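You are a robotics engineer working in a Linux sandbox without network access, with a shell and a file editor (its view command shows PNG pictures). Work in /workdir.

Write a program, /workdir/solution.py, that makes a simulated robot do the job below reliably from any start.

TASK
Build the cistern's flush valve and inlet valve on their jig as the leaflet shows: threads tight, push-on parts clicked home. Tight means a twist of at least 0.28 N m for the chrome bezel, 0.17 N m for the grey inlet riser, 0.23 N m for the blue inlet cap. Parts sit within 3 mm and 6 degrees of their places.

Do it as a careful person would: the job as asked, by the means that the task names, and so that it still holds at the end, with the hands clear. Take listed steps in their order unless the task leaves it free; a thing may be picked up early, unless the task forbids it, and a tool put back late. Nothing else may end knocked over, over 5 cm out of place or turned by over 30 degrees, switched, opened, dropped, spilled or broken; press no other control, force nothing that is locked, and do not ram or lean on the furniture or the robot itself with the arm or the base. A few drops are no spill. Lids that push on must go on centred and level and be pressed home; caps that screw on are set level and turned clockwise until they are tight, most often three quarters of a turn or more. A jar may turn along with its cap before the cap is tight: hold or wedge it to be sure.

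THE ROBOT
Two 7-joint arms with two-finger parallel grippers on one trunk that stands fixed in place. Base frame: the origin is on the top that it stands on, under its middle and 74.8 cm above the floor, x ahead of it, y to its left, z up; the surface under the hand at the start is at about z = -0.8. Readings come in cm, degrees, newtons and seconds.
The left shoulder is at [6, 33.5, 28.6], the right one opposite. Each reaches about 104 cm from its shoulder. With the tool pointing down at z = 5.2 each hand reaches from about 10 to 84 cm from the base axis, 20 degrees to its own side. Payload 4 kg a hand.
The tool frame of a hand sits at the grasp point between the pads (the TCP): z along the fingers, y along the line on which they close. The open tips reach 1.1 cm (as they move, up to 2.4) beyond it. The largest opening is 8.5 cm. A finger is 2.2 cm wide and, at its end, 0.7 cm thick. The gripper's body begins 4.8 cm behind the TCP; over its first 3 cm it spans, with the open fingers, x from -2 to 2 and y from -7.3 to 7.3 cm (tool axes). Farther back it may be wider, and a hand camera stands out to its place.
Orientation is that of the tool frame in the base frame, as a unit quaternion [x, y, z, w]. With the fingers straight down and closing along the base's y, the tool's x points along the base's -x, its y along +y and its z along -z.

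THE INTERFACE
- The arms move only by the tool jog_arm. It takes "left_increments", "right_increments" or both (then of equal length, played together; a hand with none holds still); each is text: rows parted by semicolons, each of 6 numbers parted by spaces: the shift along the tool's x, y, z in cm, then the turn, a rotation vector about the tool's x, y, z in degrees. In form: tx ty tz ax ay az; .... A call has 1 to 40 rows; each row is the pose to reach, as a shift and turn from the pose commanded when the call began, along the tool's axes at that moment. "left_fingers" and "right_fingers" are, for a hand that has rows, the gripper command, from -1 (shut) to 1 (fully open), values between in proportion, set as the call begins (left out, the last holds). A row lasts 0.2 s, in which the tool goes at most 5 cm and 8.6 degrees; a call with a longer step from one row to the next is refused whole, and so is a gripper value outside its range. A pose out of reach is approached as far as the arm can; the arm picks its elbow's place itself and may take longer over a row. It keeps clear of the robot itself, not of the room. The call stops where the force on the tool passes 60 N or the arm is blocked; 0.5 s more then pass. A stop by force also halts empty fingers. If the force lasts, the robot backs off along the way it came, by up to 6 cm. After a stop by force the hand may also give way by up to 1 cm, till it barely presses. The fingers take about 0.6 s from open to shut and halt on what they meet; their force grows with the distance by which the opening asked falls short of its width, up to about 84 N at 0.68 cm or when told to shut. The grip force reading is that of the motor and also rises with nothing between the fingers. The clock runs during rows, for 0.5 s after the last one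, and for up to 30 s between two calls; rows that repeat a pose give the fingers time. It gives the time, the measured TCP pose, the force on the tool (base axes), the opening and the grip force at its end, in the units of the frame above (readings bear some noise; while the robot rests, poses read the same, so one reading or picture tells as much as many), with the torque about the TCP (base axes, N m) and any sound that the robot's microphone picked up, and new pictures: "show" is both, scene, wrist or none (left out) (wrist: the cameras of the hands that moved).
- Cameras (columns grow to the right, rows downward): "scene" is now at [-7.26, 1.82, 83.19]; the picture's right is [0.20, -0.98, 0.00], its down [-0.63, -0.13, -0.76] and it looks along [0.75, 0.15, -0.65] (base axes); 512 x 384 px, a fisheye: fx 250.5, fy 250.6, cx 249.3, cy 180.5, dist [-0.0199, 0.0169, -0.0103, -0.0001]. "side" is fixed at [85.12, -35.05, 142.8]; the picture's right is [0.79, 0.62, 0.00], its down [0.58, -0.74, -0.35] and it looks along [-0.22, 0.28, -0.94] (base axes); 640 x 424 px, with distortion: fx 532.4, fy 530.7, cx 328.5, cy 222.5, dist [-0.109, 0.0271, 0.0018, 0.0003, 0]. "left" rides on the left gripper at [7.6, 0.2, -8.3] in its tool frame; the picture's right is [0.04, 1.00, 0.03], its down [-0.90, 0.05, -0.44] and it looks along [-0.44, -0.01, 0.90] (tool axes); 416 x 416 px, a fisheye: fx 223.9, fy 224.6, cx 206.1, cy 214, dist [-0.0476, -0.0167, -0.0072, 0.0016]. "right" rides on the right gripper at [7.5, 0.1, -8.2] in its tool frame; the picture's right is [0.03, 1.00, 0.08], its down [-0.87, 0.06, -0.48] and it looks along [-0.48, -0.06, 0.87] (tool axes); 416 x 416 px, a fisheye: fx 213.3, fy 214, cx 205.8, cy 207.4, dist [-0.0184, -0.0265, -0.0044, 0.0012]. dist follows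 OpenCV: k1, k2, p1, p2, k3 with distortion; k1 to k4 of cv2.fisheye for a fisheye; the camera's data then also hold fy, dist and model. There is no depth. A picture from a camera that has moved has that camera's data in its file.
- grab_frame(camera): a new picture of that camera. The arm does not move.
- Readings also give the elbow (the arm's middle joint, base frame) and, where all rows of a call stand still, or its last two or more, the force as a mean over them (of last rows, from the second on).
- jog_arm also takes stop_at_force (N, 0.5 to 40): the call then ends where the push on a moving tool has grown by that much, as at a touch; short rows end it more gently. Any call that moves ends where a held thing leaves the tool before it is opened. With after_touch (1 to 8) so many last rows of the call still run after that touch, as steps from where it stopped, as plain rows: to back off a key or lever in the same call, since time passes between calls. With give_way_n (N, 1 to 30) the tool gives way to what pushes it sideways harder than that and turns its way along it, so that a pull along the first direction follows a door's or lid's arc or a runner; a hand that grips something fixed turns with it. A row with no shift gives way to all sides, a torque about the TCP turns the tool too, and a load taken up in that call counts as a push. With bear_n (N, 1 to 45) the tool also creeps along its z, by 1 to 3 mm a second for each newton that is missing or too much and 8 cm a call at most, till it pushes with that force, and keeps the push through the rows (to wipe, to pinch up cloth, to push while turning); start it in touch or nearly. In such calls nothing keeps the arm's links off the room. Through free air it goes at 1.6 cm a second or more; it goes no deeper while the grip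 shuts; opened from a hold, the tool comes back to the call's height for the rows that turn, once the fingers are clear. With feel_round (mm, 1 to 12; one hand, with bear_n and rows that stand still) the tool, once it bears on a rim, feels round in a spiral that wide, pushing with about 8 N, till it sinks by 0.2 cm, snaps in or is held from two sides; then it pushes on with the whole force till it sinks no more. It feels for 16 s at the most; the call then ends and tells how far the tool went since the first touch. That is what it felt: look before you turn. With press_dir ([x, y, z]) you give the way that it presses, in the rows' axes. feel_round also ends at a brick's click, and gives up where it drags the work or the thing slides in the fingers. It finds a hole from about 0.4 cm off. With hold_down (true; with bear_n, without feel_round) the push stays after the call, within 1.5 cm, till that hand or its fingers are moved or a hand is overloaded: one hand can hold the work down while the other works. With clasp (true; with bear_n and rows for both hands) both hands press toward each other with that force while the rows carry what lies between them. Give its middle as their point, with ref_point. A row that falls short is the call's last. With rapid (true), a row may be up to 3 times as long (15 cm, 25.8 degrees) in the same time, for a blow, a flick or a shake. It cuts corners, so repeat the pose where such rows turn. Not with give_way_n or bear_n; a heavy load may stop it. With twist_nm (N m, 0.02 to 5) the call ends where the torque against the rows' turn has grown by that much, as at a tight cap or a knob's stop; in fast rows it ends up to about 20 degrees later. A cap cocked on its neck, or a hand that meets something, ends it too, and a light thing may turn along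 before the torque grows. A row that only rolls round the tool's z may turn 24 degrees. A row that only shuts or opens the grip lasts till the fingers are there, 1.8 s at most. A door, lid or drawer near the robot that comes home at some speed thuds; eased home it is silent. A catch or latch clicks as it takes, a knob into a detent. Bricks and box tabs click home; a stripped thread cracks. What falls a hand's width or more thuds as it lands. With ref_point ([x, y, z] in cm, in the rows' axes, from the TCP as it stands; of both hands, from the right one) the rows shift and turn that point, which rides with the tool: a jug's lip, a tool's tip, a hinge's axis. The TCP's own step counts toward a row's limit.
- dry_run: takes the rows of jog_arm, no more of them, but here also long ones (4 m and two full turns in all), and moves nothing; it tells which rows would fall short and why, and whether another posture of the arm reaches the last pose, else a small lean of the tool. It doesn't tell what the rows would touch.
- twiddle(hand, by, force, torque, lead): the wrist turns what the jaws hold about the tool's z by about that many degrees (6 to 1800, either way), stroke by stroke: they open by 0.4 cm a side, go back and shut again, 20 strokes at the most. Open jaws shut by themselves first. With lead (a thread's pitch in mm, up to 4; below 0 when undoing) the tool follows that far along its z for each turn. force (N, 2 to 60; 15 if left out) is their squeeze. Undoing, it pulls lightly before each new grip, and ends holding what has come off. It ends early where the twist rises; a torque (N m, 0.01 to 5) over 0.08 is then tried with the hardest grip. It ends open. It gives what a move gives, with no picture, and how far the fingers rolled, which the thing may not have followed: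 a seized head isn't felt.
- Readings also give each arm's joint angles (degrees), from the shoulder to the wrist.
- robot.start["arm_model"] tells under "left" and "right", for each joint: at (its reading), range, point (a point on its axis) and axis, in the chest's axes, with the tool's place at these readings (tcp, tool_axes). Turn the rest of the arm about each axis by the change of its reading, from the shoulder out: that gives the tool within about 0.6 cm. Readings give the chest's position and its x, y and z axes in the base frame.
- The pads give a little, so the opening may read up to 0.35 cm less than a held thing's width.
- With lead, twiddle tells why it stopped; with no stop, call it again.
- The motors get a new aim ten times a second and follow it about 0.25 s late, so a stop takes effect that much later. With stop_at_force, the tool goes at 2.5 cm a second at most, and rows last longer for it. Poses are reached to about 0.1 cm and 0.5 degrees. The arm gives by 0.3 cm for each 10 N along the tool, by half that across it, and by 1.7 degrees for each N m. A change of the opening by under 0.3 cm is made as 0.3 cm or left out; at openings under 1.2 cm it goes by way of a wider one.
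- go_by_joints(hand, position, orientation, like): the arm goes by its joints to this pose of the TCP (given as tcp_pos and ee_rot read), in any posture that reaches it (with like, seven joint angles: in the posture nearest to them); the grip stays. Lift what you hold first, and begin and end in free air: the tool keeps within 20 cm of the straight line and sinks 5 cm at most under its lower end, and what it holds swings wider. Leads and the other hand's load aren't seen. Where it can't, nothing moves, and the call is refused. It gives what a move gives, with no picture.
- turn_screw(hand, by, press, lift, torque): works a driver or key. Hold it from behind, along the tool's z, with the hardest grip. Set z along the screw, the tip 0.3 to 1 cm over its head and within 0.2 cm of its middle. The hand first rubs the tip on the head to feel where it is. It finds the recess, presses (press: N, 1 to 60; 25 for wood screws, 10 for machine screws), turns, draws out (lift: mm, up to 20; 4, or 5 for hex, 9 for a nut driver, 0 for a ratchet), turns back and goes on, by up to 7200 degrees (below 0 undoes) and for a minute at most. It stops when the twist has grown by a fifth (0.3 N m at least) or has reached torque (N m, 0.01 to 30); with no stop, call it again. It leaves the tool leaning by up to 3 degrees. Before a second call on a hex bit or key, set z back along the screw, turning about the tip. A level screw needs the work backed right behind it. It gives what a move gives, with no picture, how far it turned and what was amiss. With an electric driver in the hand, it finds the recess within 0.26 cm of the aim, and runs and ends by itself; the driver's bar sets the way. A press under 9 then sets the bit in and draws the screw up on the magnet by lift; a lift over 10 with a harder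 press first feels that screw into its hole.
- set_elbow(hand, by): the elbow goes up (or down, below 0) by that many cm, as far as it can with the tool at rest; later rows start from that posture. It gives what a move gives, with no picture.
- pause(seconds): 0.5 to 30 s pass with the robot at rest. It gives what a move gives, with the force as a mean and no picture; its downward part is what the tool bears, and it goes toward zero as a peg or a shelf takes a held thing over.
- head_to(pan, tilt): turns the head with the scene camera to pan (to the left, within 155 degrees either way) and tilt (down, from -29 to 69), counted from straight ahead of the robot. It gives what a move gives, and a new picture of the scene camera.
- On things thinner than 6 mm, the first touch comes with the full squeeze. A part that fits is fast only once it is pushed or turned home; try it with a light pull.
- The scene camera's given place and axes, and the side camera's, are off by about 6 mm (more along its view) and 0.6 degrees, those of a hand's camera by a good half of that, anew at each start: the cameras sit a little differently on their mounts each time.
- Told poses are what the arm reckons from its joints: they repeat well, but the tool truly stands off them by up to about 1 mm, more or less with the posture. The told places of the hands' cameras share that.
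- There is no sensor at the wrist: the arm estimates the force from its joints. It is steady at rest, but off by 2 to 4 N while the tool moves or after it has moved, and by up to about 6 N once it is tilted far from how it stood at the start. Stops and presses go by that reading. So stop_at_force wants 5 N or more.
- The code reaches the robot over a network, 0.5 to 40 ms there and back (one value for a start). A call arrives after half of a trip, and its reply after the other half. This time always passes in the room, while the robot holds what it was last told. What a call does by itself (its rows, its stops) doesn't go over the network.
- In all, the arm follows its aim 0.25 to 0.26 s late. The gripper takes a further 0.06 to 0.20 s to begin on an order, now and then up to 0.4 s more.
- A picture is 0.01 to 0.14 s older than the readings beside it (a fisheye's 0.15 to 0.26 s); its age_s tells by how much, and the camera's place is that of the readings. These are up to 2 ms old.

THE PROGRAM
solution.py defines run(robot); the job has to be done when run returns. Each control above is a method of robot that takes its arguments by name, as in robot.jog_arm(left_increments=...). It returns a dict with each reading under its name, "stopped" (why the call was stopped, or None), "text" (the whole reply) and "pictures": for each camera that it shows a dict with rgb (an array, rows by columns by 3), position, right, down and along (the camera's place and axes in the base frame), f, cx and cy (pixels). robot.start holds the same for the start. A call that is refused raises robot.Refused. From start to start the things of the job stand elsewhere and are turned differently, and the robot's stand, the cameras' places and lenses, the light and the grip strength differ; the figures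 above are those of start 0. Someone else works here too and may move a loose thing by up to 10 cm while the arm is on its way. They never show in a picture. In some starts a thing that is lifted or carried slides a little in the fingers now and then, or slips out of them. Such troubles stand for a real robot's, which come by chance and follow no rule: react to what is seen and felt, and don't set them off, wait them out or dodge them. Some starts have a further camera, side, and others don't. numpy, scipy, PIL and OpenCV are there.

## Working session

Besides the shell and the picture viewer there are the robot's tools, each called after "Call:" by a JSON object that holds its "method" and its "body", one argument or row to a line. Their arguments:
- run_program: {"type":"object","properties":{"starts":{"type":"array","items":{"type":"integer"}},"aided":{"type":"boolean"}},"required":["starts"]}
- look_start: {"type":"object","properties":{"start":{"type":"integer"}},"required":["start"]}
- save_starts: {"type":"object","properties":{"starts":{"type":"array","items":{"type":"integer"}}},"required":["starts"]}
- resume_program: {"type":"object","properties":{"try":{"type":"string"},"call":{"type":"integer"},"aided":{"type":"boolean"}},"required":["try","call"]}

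Start 0 reads:
clock: 0.0
left_tcp_pos: [42.79, 16.91, 32.82]
left_ee_rot: [0.001, 1.0, 0.0, 0.0]
left_contact_force: [0.0, 0.0, 0.0]
left_ft_torque: [0.0, 0.0, 0.0]
left_width: 8.51
left_gripper_force: 0.1
left_joint angles: [3.1, 14.7, -26.7, 87.3, 6.6, 79.6, 149.8]
left_elbow: [16.39, 33.0, 69.38]
right_tcp_pos: [49.01, -23.51, 27.61]
right_ee_rot: [-0.001, 1.0, -0.001, 0.003]
right_contact_force: [0.0, 0.0, 0.0]
right_ft_torque: [0.0, 0.0, 0.0]
right_width: 8.51
right_gripper_force: 0.1
right_joint angles: [-27.7, 34.5, -67.7, 87.0, 32.3, 80.0, 138.1]
right_elbow: [26.2, -44.72, 63.6]
chest position: [-0.0, -0.01, 28.56]
chest axes: [[1.0, -0.0003, 0.0], [0.0003, 1.0, 0.0], [0.0, 0.0, 1.0]]
head pan, tilt: [11.7, 40.3]
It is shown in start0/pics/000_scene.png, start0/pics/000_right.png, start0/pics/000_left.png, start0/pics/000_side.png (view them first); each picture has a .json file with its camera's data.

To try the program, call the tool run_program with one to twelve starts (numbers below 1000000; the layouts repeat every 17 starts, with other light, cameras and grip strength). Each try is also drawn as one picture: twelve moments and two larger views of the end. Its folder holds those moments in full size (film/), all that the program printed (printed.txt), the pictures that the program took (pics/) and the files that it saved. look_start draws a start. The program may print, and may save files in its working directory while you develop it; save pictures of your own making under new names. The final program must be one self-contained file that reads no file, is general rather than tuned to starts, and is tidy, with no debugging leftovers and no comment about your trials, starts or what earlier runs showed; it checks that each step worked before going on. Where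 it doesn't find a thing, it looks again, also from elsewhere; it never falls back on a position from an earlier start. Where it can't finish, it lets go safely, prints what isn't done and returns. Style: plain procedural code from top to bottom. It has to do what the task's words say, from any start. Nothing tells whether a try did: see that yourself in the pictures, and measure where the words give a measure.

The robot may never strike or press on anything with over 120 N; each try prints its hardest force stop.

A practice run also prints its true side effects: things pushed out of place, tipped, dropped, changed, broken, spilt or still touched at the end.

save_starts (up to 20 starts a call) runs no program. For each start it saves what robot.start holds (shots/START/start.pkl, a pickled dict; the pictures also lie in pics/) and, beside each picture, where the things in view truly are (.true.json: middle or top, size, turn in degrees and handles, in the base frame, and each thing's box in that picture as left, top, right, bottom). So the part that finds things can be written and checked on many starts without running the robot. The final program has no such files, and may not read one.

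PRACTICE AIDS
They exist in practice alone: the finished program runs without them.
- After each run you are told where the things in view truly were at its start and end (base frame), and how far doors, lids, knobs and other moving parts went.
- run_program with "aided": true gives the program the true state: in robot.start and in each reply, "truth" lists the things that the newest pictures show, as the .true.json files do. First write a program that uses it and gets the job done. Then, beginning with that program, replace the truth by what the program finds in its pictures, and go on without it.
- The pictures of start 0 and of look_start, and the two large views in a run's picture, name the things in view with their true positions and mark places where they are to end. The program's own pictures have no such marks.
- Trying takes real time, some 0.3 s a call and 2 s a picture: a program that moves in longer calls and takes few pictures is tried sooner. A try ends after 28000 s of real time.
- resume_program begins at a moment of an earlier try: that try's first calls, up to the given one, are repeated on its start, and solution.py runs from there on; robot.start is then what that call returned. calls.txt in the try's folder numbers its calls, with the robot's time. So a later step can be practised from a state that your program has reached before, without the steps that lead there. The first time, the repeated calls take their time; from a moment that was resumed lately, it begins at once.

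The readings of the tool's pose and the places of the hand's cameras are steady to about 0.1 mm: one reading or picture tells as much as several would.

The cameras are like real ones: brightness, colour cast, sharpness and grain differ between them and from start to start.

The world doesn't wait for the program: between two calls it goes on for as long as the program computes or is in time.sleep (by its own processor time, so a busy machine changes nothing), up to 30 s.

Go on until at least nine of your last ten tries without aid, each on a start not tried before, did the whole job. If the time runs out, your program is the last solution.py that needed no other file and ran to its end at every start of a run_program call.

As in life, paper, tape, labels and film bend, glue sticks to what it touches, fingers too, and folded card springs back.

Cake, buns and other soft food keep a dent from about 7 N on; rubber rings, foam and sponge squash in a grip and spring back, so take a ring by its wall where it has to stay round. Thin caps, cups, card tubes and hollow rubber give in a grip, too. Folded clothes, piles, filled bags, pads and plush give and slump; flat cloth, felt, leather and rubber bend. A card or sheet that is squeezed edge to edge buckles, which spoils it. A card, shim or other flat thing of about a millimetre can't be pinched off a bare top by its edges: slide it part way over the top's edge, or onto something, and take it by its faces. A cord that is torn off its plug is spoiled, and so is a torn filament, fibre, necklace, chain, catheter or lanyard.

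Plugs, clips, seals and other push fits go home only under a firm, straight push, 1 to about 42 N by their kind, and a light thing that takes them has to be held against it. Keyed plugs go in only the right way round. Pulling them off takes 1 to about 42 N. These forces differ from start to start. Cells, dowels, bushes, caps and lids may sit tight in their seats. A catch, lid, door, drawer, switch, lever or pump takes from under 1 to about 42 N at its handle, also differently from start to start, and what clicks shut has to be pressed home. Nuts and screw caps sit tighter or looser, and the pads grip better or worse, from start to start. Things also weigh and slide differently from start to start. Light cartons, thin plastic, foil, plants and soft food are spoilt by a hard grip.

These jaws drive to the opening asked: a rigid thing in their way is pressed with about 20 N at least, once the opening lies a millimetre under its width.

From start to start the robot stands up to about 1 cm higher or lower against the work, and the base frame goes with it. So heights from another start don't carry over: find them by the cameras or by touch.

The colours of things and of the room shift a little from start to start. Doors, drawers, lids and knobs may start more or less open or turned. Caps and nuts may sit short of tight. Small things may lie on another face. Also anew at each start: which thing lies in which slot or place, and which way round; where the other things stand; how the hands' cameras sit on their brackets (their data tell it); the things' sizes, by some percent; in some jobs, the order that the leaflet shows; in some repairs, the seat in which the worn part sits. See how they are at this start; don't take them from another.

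```bash
cd /workdir && ls -laR . | head -50 && cat start0/pics/*.json && nproc && free -g && python3 -c "import cv2, scipy, numpy; print(cv2.__version__, scipy.__version__, numpy.__version__)"
```

```text
.:
total 16
drwxr-xr-x  4 agent agent 4096 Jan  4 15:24 .
drwxr-xr-x 22 root  root  4096 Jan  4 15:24 ..
drwxr-xr-x  2 agent agent 4096 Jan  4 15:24 pics
drwxr-xr-x  3 agent agent 4096 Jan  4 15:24 start0

./pics:
total 8
drwxr-xr-x 2 agent agent 4096 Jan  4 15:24 .
drwxr-xr-x 4 agent agent 4096 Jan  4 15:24 ..

./start0:
total 12
drwxr-xr-x 3 agent agent 4096 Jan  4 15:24 .
drwxr-xr-x 4 agent agent 4096 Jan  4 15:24 ..
drwxr-xr-x 2 agent agent 4096 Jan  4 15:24 pics

./start0/pics:
total 1240
drwxr-xr-x 2 agent agent   4096 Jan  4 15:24 .
drwxr-xr-x 3 agent agent   4096 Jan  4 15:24 ..
-rw-r--r-- 1 agent agent    273 Jan  1  1970 000_left.json
-rw-r--r-- 1 agent agent 257878 Jan  1  1970 000_left.png
-rw-r--r-- 1 agent agent    275 Jan  1  1970 000_right.json
-rw-r--r-- 1 agent agent 252565 Jan  1  1970 000_right.png
-rw-r--r-- 1 agent agent    271 Jan  1  1970 000_scene.json
-rw-r--r-- 1 agent agent 271121 Jan  1  1970 000_scene.png
-rw-r--r-- 1 agent agent    272 Jan  1  1970 000_side.json
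-rw-r--r-- 1 agent agent 456333 Jan  1  1970 000_side.png
{"position": [35.18, 17.2, 41.14], "right": [-0.0355, 0.999, -0.0294], "down": [0.8986, 0.0448, 0.4366], "along": [0.4375, -0.0108, -0.8992], "f": 223.9, "cx": 206.1, "cy": 214.0, "fy": 224.6, "dist": [-0.0476, -0.0167, -0.0072, 0.0016], "model": "fisheye", "age_s": 0.231}{"position": [41.54, -23.26, 35.78], "right": [-0.0267, 0.9961, -0.0836], "down": [0.8725, 0.0641, 0.4842], "along": [0.4878, -0.0599, -0.871], "f": 213.3, "cx": 205.8, "cy": 207.4, "fy": 214.0, "dist": [-0.0184, -0.0265, -0.0044, 0.0012], "model": "fisheye", "age_s": 0.166}{"position": [-7.26, 1.82, 83.19], "right": [0.203, -0.9792, 0.0], "down": [-0.6337, -0.1314, -0.7623], "along": [0.7464, 0.1548, -0.6472], "f": 250.5, "cx": 249.3, "cy": 180.5, "fy": 250.6, "dist": [-0.0199, 0.0169, -0.0103, -0.0001], "model": "fisheye", "age_s": 0.206}{"position": [85.12, -35.05, 142.8], "right": [0.7879, 0.6158, 0.0], "down": [0.5762, -0.7373, -0.3527], "along": [-0.2172, 0.2779, -0.9358], "f": 532.4, "cx": 328.5, "cy": 222.5, "fy": 530.7, "dist": [-0.109, 0.0271, 0.0018, 0.0003, 0], "model": "radial", "age_s": 0.075}2
               total        used        free      shared  buff/cache   available
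Mem:               3           0           3           0           0           3
Swap:              0           0           0
4.12.0 1.16.1 2.3.5
```

View /workdir/start0/pics/000_scene.png

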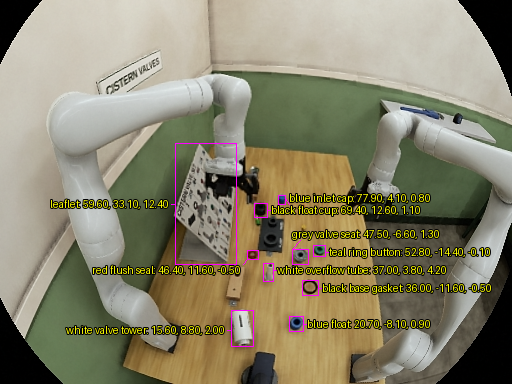

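View /workdir/start0/pics/000_right.png

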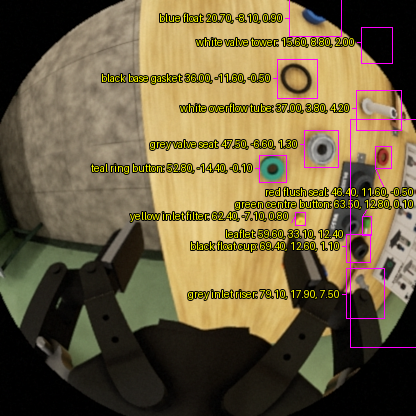

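View /workdir/start0/pics/000_left.png

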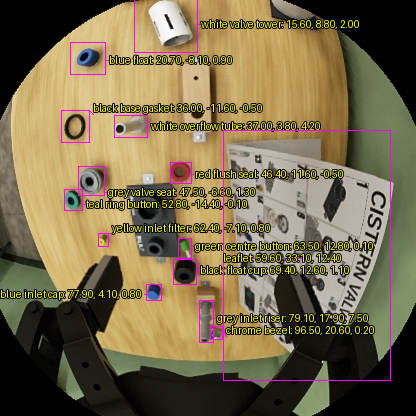

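View /workdir/start0/pics/000_side.png

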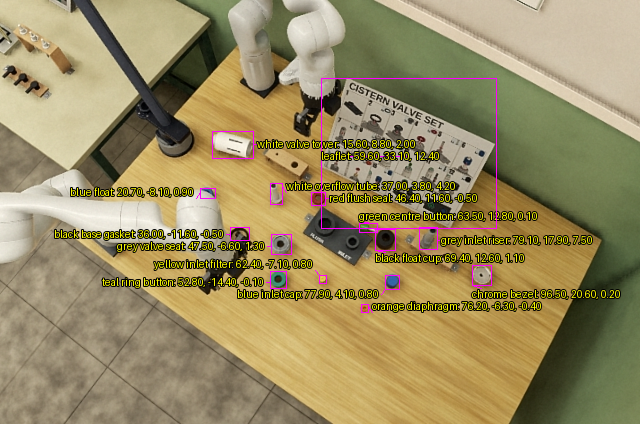

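Call:
{"method": "save_starts", "body": {
  "starts": [0,1,2,3,4,5,6,7,8,9,10,11,12,13,14,15,16]
}}

```text
shots/0: start.pkl, pics/000_scene.true.json, pics/000_right.true.json, pics/000_left.true.json, pics/000_side.true.json
shots/1: start.pkl, pics/000_scene.true.json, pics/000_right.true.json, pics/000_left.true.json, pics/000_side.true.json
shots/2: start.pkl, pics/000_scene.true.json, pics/000_right.true.json, pics/000_left.true.json, pics/000_side.true.json
shots/3: start.pkl, pics/000_scene.true.json, pics/000_right.true.json, pics/000_left.true.json, pics/000_side.true.json
shots/4: start.pkl, pics/000_scene.true.json, pics/000_right.true.json, pics/000_left.true.json, pics/000_side.true.json
shots/5: start.pkl, pics/000_scene.true.json, pics/000_right.true.json, pics/000_left.true.json, pics/000_side.true.json
shots/6: start.pkl, pics/000_scene.true.json, pics/000_right.true.json, pics/000_left.true.json, pics/000_side.true.json
shots/7: start.pkl, pics/000_scene.true.json, pics/000_right.true.json, pics/000_left.true.json, pics/000_side.true.json
shots/8: start.pkl, pics/000_scene.true.json, pics/000_right.true.json, pics/000_left.true.json, pics/000_side.true.json
shots/9: start.pkl, pics/000_scene.true.json, pics/000_right.true.json, pics/000_left.true.json, pics/000_side.true.json
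shots/10: start.pkl, pics/000_scene.true.json, pics/000_right.true.json, pics/000_left.true.json, pics/000_side.true.json
shots/11: start.pkl, pics/000_scene.true.json, pics/000_right.true.json, pics/000_left.true.json, pics/000_side.true.json
shots/12: start.pkl, pics/000_scene.true.json, pics/000_right.true.json, pics/000_left.true.json, pics/000_side.true.json
shots/13: start.pkl, pics/000_scene.true.json, pics/000_right.true.json, pics/000_left.true.json, pics/000_side.true.json
shots/14: start.pkl, pics/000_scene.true.json, pics/000_right.true.json, pics/000_left.true.json, pics/000_side.true.json
shots/15: start.pkl, pics/000_scene.true.json, pics/000_right.true.json, pics/000_left.true.json, pics/000_side.true.json
shots/16: start.pkl, pics/000_scene.true.json, pics/000_right.true.json, pics/000_left.true.json, pics/000_side.true.json
```

```bash
cd /workdir && ls -R shots | head -40; for f in shots/0/pics/*.true.json; do echo $f; cat $f; echo; done
```

```text
shots:
0
1
10
11
12
13
14
15
16
2
3
4
5
6
7
8
9

shots/0:
pics
start.pkl

shots/0/pics:
000_left.json
000_left.png
000_left.true.json
000_right.json
000_right.png
000_right.true.json
000_scene.json
000_scene.png
000_scene.true.json
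000_side.json
000_side.png
000_side.true.json

shots/1:
pics
start.pkl
shots/0/pics/000_left.true.json
{"time_s": 0.0, "things": [{"name": "black base gasket", "centre": [36.0, -11.6, -0.5], "corners": [[38.2, -10.2, -0.8], [34.4, -9.4, -0.8], [33.9, -13.4, -0.8], [37.1, -14.0, -0.8]], "top_z": -0.1, "box": [61, 110, 89, 142]}, {"name": "red flush seal", "centre": [46.4, 11.6, -0.5], "corners": [[48.1, 10.9, -0.8], [46.8, 13.4, -0.8], [44.7, 12.4, -0.8], [45.9, 9.9, -0.8]], "top_z": -0.1, "box": [170, 162, 191, 183]}, {"name": "white overflow tube", "centre": [37.0, 3.8, 4.2], "size": [3.3, 3.3, 10.1], "yaw": -126.0, "tilt": 0, "foot_top_z": [-0.8, 9.3], "box": [114, 115, 147, 137]}, {"name": "blue float", "centre": [20.7, -8.1, 0.9], "size": [4.1, 4.1, 3.5], "yaw": 81.0, "tilt": 0, "foot_top_z": [-0.8, 2.7], "box": [70, 42, 105, 74]}, {"name": "green centre button", "centre": [63.5, 12.8, 0.1], "size": [1.9, 1.9, 4.9], "yaw": -71.0, "tilt": 90, "foot_top_z": [-1.2, 1.5], "box": [178, 238, 191, 258]}, {"name": "black float cup", "centre": [69.4, 12.6, 1.1], "size": [5.1, 5.1, 3.9], "yaw": -52.0, "tilt": 0, "foot_top_z": [-0.8, 3.0], "box": [173, 259, 196, 284]}, {"name": "yellow inlet filter", "centre": [62.4, -7.1, 0.8], "size": [1.9, 1.9, 3.2], "yaw": 159.0, "tilt": 0, "foot_top_z": [-0.8, 2.4], "box": [98, 233, 108, 246]}, {"name": "orange diaphragm", "centre": [76.2, -6.3, -0.4], "size": [1.9, 1.9, 0.9], "yaw": 134.0, "tilt": 0, "foot_top_z": [-0.8, 0.0]}, {"name": "grey valve seat", "centre": [47.5, -6.6, 1.3], "size": [5.6, 5.6, 4.3], "yaw": -80.0, "tilt": 0, "foot_top_z": [-0.8, 3.4], "box": [78, 166, 104, 195]}, {"name": "white valve tower", "centre": [15.6, 8.8, 2.0], "size": [5.6, 5.6, 11.3], "yaw": 21.0, "tilt": 90, "foot_top_z": [-0.8, 4.8], "box": [134, -3,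 197, 52]}, {"name": "chrome bezel", "centre": [96.5, 20.6, 0.2], "size": [5.2, 5.2, 2.1], "yaw": 35.0, "tilt": 0, "foot_top_z": [-0.8, 1.3], "box": [210, 326, 222, 339]}, {"name": "teal ring button", "centre": [52.8, -14.4, -0.1], "size": [4.4, 4.4, 1.5], "yaw": -126.0, "tilt": 0, "foot_top_z": [-0.8, 0.6], "box": [64, 189, 82, 210]}, {"name": "grey inlet riser", "centre": [79.1, 17.9, 7.5], "size": [3.1, 3.1, 12.8], "yaw": 4.0, "tilt": 0, "foot_top_z": [1.1, 13.9], "box": [199, 300, 213, 342]}, {"name": "blue inlet cap", "centre": [77.9, 4.1, 0.8], "size": [3.3, 3.3, 3.2], "yaw": 86.0, "tilt": 0, "foot_top_z": [-0.8, 2.4], "box": [146, 284, 161, 300]}, {"name": "leaflet", "centre": [59.6, 33.1, 12.4], "size": [41.9, 19.2, 26.5], "yaw": 10.0, "tilt": 0, "foot_top_z": [-0.8, 25.6], "box": [223, 130, 390, 380]}]}
shots/0/pics/000_right.true.json
{"time_s": 0.0, "things": [{"name": "black base gasket", "centre": [36.0, -11.6, -0.5], "corners": [[38.2, -10.2, -0.8], [34.4, -9.4, -0.8], [33.9, -13.4, -0.8], [37.1, -14.0, -0.8]], "top_z": -0.1, "box": [277, 59, 317, 98]}, {"name": "red flush seal", "centre": [46.4, 11.6, -0.5], "corners": [[48.1, 10.9, -0.8], [46.8, 13.4, -0.8], [44.7, 12.4, -0.8], [45.9, 9.9, -0.8]], "top_z": -0.1, "box": [375, 146, 391, 168]}, {"name": "white overflow tube", "centre": [37.0, 3.8, 4.2], "size": [3.3, 3.3, 10.1], "yaw": -126.0, "tilt": 0, "foot_top_z": [-0.8, 9.3], "box": [356, 90, 401, 130]}, {"name": "blue float", "centre": [20.7, -8.1, 0.9], "size": [4.1, 4.1, 3.5], "yaw": 81.0, "tilt": 0, "foot_top_z": [-0.8, 2.7], "box": [289, -3, 341, 36]}, {"name": "green centre button", "centre": [63.5, 12.8, 0.1], "size": [1.9, 1.9, 4.9], "yaw": -71.0, "tilt": 90, "foot_top_z": [-1.2, 1.5], "box": [362, 216, 371, 235]}, {"name": "black float cup", "centre":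 [69.4, 12.6, 1.1], "size": [5.1, 5.1, 3.9], "yaw": -52.0, "tilt": 0, "foot_top_z": [-0.8, 3.0], "box": [346, 234, 370, 262]}, {"name": "yellow inlet filter", "centre": [62.4, -7.1, 0.8], "size": [1.9, 1.9, 3.2], "yaw": 159.0, "tilt": 0, "foot_top_z": [-0.8, 2.4], "box": [295, 212, 305, 225]}, {"name": "orange diaphragm", "centre": [76.2, -6.3, -0.4], "size": [1.9, 1.9, 0.9], "yaw": 134.0, "tilt": 0, "foot_top_z": [-0.8, 0.0]}, {"name": "grey valve seat", "centre": [47.5, -6.6, 1.3], "size": [5.6, 5.6, 4.3], "yaw": -80.0, "tilt": 0, "foot_top_z": [-0.8, 3.4], "box": [304, 130, 338, 167]}, {"name": "white valve tower", "centre": [15.6, 8.8, 2.0], "size": [5.6, 5.6, 11.3], "yaw": 21.0, "tilt": 90, "foot_top_z": [-0.8, 4.8], "box": [361, 27, 392, 63]}, {"name": "chrome bezel", "centre": [96.5, 20.6, 0.2], "size": [5.2, 5.2, 2.1], "yaw": 35.0, "tilt": 0, "foot_top_z": [-0.8, 1.3]}, {"name": "teal ring button", "centre": [52.8, -14.4, -0.1], "size": [4.4, 4.4, 1.5], "yaw": -126.0, "tilt": 0, "foot_top_z": [-0.8, 0.6], "box": [259, 155, 286, 182]}, {"name": "grey inlet riser", "centre": [79.1, 17.9, 7.5], "size": [3.1, 3.1, 12.8], "yaw": 4.0, "tilt": 0, "foot_top_z": [1.1, 13.9], "box": [346, 268, 384, 318]}, {"name": "blue inlet cap", "centre": [77.9, 4.1, 0.8], "size": [3.3, 3.3, 3.2], "yaw": 86.0, "tilt": 0, "foot_top_z": [-0.8, 2.4]}, {"name": "leaflet", "centre": [59.6, 33.1, 12.4], "size": [41.9, 19.2, 26.5], "yaw": 10.0, "tilt": 0, "foot_top_z": [-0.8, 25.6], "box": [350, 119, 424, 347]}]}
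shots/0/pics/000_scene.true.json
{"time_s": 0.0, "things": [{"name": "black base gasket", "centre": [36.0, -11.6, -0.5], "corners": [[38.2, -10.2, -0.8], [34.4, -9.4, -0.8], [33.9, -13.4, -0.8], [37.1, -14.0, -0.8]], "top_z": -0.1, "box": [302, 280, 318, 295]}, {"name": "red flush seal", "centre": [46.4, 11.6, -0.5], "corners": [[48.1, 10.9, -0.8], [46.8, 13.4, -0.8], [44.7, 12.4, -0.8], [45.9, 9.9, -0.8]], "top_z": -0.1, "box": [247, 250, 258, 259]}, {"name": "white overflow tube", "centre": [37.0, 3.8, 4.2], "size": [3.3, 3.3, 10.1], "yaw": -126.0, "tilt": 0, "foot_top_z": [-0.8, 9.3], "box": [263, 263, 273, 281]}, {"name": "blue float", "centre": [20.7, -8.1, 0.9], "size": [4.1, 4.1, 3.5], "yaw": 81.0, "tilt": 0, "foot_top_z": [-0.8, 2.7], "box": [289, 316, 303, 331]}, {"name": "green centre button", "centre": [63.5, 12.8, 0.1], "size": [1.9, 1.9, 4.9], "yaw": -71.0, "tilt": 90, "foot_top_z": [-1.2, 1.5]}, {"name": "black float cup", "centre": [69.4, 12.6, 1.1], "size": [5.1, 5.1, 3.9], "yaw": -52.0, "tilt": 0, "foot_top_z": [-0.8, 3.0], "box": [254, 203, 267, 217]}, {"name": "yellow inlet filter", "centre": [62.4, -7.1, 0.8], "size": [1.9, 1.9, 3.2], "yaw": 159.0, "tilt": 0, "foot_top_z": [-0.8, 2.4]}, {"name": "orange diaphragm", "centre": [76.2, -6.3, -0.4], "size": [1.9, 1.9, 0.9], "yaw": 134.0, "tilt": 0, "foot_top_z": [-0.8, 0.0]}, {"name": "grey valve seat", "centre": [47.5, -6.6, 1.3], "size": [5.6, 5.6, 4.3], "yaw": -80.0, "tilt": 0, "foot_top_z": [-0.8, 3.4], "box": [292, 249, 308, 264]}, {"name": "white valve tower", "centre": [15.6, 8.8, 2.0], "size": [5.6, 5.6, 11.3], "yaw": 21.0, "tilt": 90, "foot_top_z": [-0.8, 4.8], "box": [231, 310, 253, 346]}, {"name": "chrome bezel", "centre": [96.5, 20.6, 0.2], "size": [5.2, 5.2, 2.1], "yaw": 35.0, "tilt": 0, "foot_top_z":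 [-0.8, 1.3]}, {"name": "teal ring button", "centre": [52.8, -14.4, -0.1], "size": [4.4, 4.4, 1.5], "yaw": -126.0, "tilt": 0, "foot_top_z": [-0.8, 0.6], "box": [313, 245, 325, 256]}, {"name": "grey inlet riser", "centre": [79.1, 17.9, 7.5], "size": [3.1, 3.1, 12.8], "yaw": 4.0, "tilt": 0, "foot_top_z": [1.1, 13.9]}, {"name": "blue inlet cap", "centre": [77.9, 4.1, 0.8], "size": [3.3, 3.3, 3.2], "yaw": 86.0, "tilt": 0, "foot_top_z": [-0.8, 2.4], "box": [278, 195, 285, 204]}, {"name": "leaflet", "centre": [59.6, 33.1, 12.4], "size": [41.9, 19.2, 26.5], "yaw": 10.0, "tilt": 0, "foot_top_z": [-0.8, 25.6], "box": [175, 143, 236, 264]}]}
shots/0/pics/000_side.true.json
{"time_s": 0.0, "things": [{"name": "black base gasket", "centre": [36.0, -11.6, -0.5], "corners": [[38.2, -10.2, -0.8], [34.4, -9.4, -0.8], [33.9, -13.4, -0.8], [37.1, -14.0, -0.8]], "top_z": -0.1, "box": [230, 227, 249, 240]}, {"name": "red flush seal", "centre": [46.4, 11.6, -0.5], "corners": [[48.1, 10.9, -0.8], [46.8, 13.4, -0.8], [44.7, 12.4, -0.8], [45.9, 9.9, -0.8]], "top_z": -0.1, "box": [311, 192, 325, 205]}, {"name": "white overflow tube", "centre": [37.0, 3.8, 4.2], "size": [3.3, 3.3, 10.1], "yaw": -126.0, "tilt": 0, "foot_top_z": [-0.8, 9.3], "box": [270, 183, 282, 204]}, {"name": "blue float", "centre": [20.7, -8.1, 0.9], "size": [4.1, 4.1, 3.5], "yaw": 81.0, "tilt": 0, "foot_top_z": [-0.8, 2.7], "box": [200, 188, 215, 198]}, {"name": "green centre button", "centre": [63.5, 12.8, 0.1], "size": [1.9, 1.9, 4.9], "yaw": -71.0, "tilt": 90, "foot_top_z": [-1.2, 1.5], "box": [359, 223, 377, 232]}, {"name": "black float cup", "centre": [69.4, 12.6, 1.1], "size": [5.1, 5.1, 3.9], "yaw": -52.0, "tilt": 0, "foot_top_z": [-0.8, 3.0], "box": [375, 229, 395, 250]}, {"name": "yellow inlet filter", "centre": [62.4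, -7.1, 0.8], "size": [1.9, 1.9, 3.2], "yaw": 159.0, "tilt": 0, "foot_top_z": [-0.8, 2.4], "box": [319, 275, 326, 283]}, {"name": "orange diaphragm", "centre": [76.2, -6.3, -0.4], "size": [1.9, 1.9, 0.9], "yaw": 134.0, "tilt": 0, "foot_top_z": [-0.8, 0.0], "box": [361, 304, 368, 312]}, {"name": "grey valve seat", "centre": [47.5, -6.6, 1.3], "size": [5.6, 5.6, 4.3], "yaw": -80.0, "tilt": 0, "foot_top_z": [-0.8, 3.4], "box": [271, 234, 291, 254]}, {"name": "white valve tower", "centre": [15.6, 8.8, 2.0], "size": [5.6, 5.6, 11.3], "yaw": 21.0, "tilt": 90, "foot_top_z": [-0.8, 4.8], "box": [212, 131, 253, 158]}, {"name": "chrome bezel", "centre": [96.5, 20.6, 0.2], "size": [5.2, 5.2, 2.1], "yaw": 35.0, "tilt": 0, "foot_top_z": [-0.8, 1.3], "box": [472, 265, 491, 285]}, {"name": "teal ring button", "centre": [52.8, -14.4, -0.1], "size": [4.4, 4.4, 1.5], "yaw": -126.0, "tilt": 0, "foot_top_z": [-0.8, 0.6], "box": [270, 271, 286, 288]}, {"name": "grey inlet riser", "centre": [79.1, 17.9, 7.5], "size": [3.1, 3.1, 12.8], "yaw": 4.0, "tilt": 0, "foot_top_z": [1.1, 13.9], "box": [419, 227, 437, 249]}, {"name": "blue inlet cap", "centre": [77.9, 4.1, 0.8], "size": [3.3, 3.3, 3.2], "yaw": 86.0, "tilt": 0, "foot_top_z": [-0.8, 2.4], "box": [385, 275, 399, 289]}, {"name": "leaflet", "centre": [59.6, 33.1, 12.4], "size": [41.9, 19.2, 26.5], "yaw": 10.0, "tilt": 0, "foot_top_z": [-0.8, 25.6], "box": [321, 78, 496, 228]}]}
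```

```bash
cd /workdir && cat > /tmp/a.py <<'E'
import pickle, json, numpy as np
s=pickle.load(open('shots/0/start.pkl','rb'))
for k,v in s.items():
    if k=='pictures':
        for c,p in v.items(): print(c,{a:(b if a!='rgb' else b.shape) for a,b in p.items()})
    elif k!='text': print(k,v)
import glob
for i in range(17):
    T={}
    for f in glob.glob(f'shots/{i}/pics/*.true.json'):
        for t in json.load(open(f))['things']: T[t['name']]=t
    print(i,len(T))
E
python3 /tmp/a.py; python3 - <<'E'
from PIL import Image
ims=[Image.open(f'/workdir/shots/{i}/pics/000_side.png') for i in range(6)]
W=Image.new('RGB',(1920,848))
for i,m in enumerate(ims): W.paste(m,((i%3)*640,(i//3)*424))
W.save('/tmp/side.png')
E
```

```text
stopped None
clock 0.0
left_tcp_pos [42.79, 16.91, 32.82]
left_ee_rot [0.001, 1.0, 0.0, 0.0]
left_contact_force [0.0, 0.0, 0.0]
left_ft_torque [0.0, 0.0, 0.0]
left_width 8.51
left_gripper_force 0.1
left_joint angles [3.1, 14.7, -26.7, 87.3, 6.6, 79.6, 149.8]
left_elbow [16.39, 33.0, 69.38]
right_tcp_pos [49.01, -23.51, 27.61]
right_ee_rot [-0.001, 1.0, -0.001, 0.003]
right_contact_force [0.0, 0.0, 0.0]
right_ft_torque [0.0, 0.0, 0.0]
right_width 8.51
right_gripper_force 0.1
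right_joint angles [-27.7, 34.5, -67.7, 87.0, 32.3, 80.0, 138.1]
right_elbow [26.2, -44.72, 63.6]
chest position [-0.0, -0.01, 28.56]
chest axes [[1.0, -0.0003, 0.0], [0.0003, 1.0, 0.0], [0.0, 0.0, 1.0]]
head pan, tilt [11.7, 40.3]
scene {'position': array([-7.26,  1.82, 83.19]), 'right': array([ 0.203 , -0.9792,  0.    ]), 'down': array([-0.6337, -0.1314, -0.7623]), 'along': array([ 0.7464,  0.1548, -0.6472]), 'f': 250.5, 'cx': 249.3, 'cy': 180.5, 'fy': 250.6, 'dist': array([-0.0199,  0.0169, -0.0103, -0.0001]), 'model': 'fisheye', 'age_s': 0.206, 'rgb': (384, 512, 3)}
right {'position': array([ 41.54, -23.26,  35.78]), 'right': array([-0.0267,  0.9961, -0.0836]), 'down': array([0.8725, 0.0641, 0.4842]), 'along': array([ 0.4878, -0.0599, -0.871 ]), 'f': 213.3, 'cx': 205.8, 'cy': 207.4, 'fy': 214.0, 'dist': array([-0.0184, -0.0265, -0.0044,  0.0012]), 'model': 'fisheye', 'age_s': 0.166, 'rgb': (416, 416, 3)}
left {'position': array([35.18, 17.2 , 41.14]), 'right': array([-0.0355,  0.999 , -0.0294]), 'down': array([0.8986, 0.0448, 0.4366]), 'along': array([ 0.4375, -0.0108, -0.8992]), 'f': 223.9, 'cx': 206.1, 'cy': 214.0, 'fy': 224.6, 'dist': array([-0.0476, -0.0167, -0.0072,  0.0016]), 'model': 'fisheye', 'age_s': 0.231, 'rgb': (416, 416, 3)}
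side {'position': array([ 85.12, -35.05, 142.8 ]), 'right': array([0.7879, 0.6158, 0.    ]), 'down': array([ 0.5762, -0.7373, -0.3527]), 'along': array([-0.2172,  0.2779, -0.9358]), 'f': 532.4, 'cx': 328.5, 'cy': 222.5, 'fy': 530.7, 'dist': array([-0.109 ,  0.0271,  0.0018,  0.0003,  0.    ]), 'model': 'radial', 'age_s': 0.075, 'rgb': (424, 640, 3)}
arm_model {'left': {'at': [3.05, 14.66, -26.71, 87.31, 6.64, 79.61, 149.84], 'range': [[-175.0, 175.0], [-126.0, 126.0], [-175.0, 175.0], [2.0, 145.0], [-175.0, 175.0], [-117.0, 117.0], [-175.0, 175.0]], 'point': [[6.0, 33.0, -12.83], [6.03, 33.54, 0.0], [11.38, 33.89, 20.36], [16.39, 33.05, 40.78], [33.8, 22.18, 37.09], [42.79, 16.92, 35.18], [42.79, 16.91, 18.44]], 'axis': [[0.0, 0.0, -1.0], [0.0532, 0.9986, 0.0], [0.2528, -0.0135, 0.9674], [0.4818, 0.8689, -0.1138], [0.85, -0.495, -0.1804], [0.5032, 0.8642, 0.0], [0.0, 0.0, -1.0]], 'slides': [False, False, False, False, False, False, False], 'tcp': [42.79, 16.91, 4.23], 'tool_axes': [[-1.0, 0.0009, 0.0], [0.0009, 1.0, 0.0], [0.0, 0.0, -1.0]]}, 'right': {'at': [-27.67, 34.45, -67.69, 86.98, 32.32, 80.01, 138.12], 'range': [[-175.0, 175.0], [-126.0, 126.0], [-175.0, 175.0], [2.0, 145.0], [-175.0, 175.0], [-117.0, 117.0], [-175.0, 175.0]], 'point': [[6.0, -33.0, -12.83], [5.75, -33.48, 0.0], [15.99, -39.57, 17.35], [26.22, -44.65, 35.03], [41.16, -30.47, 31.8], [48.91, -23.48, 29.99], [48.97, -23.49, 13.24]], 'axis': [[0.0, 0.0, 1.0], [0.4644, 0.8856, 0.0], [-0.501, 0.2627, -0.8246], [-0.4993, 0.6905, 0.5233], [-0.7323, -0.6592, 0.1711], [-0.6696, 0.7427, -0.004], [-0.0044, 0.0014, 1.0]], 'slides': [False, False, False, False, False, False, False], 'tcp': [49.03, -23.51, -0.96], 'tool_axes': [[-1.0, -0.0026, -0.0044], [-0.0026, 1.0, -0.0014], [0.0044, -0.0014, -1.0]]}}
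0 15
1 15
2 15
3 15
4 15
5 15
6 15
7 15
8 15
9 15
10 15
11 15
12 15
13 15
14 15
15 15
16 15
```

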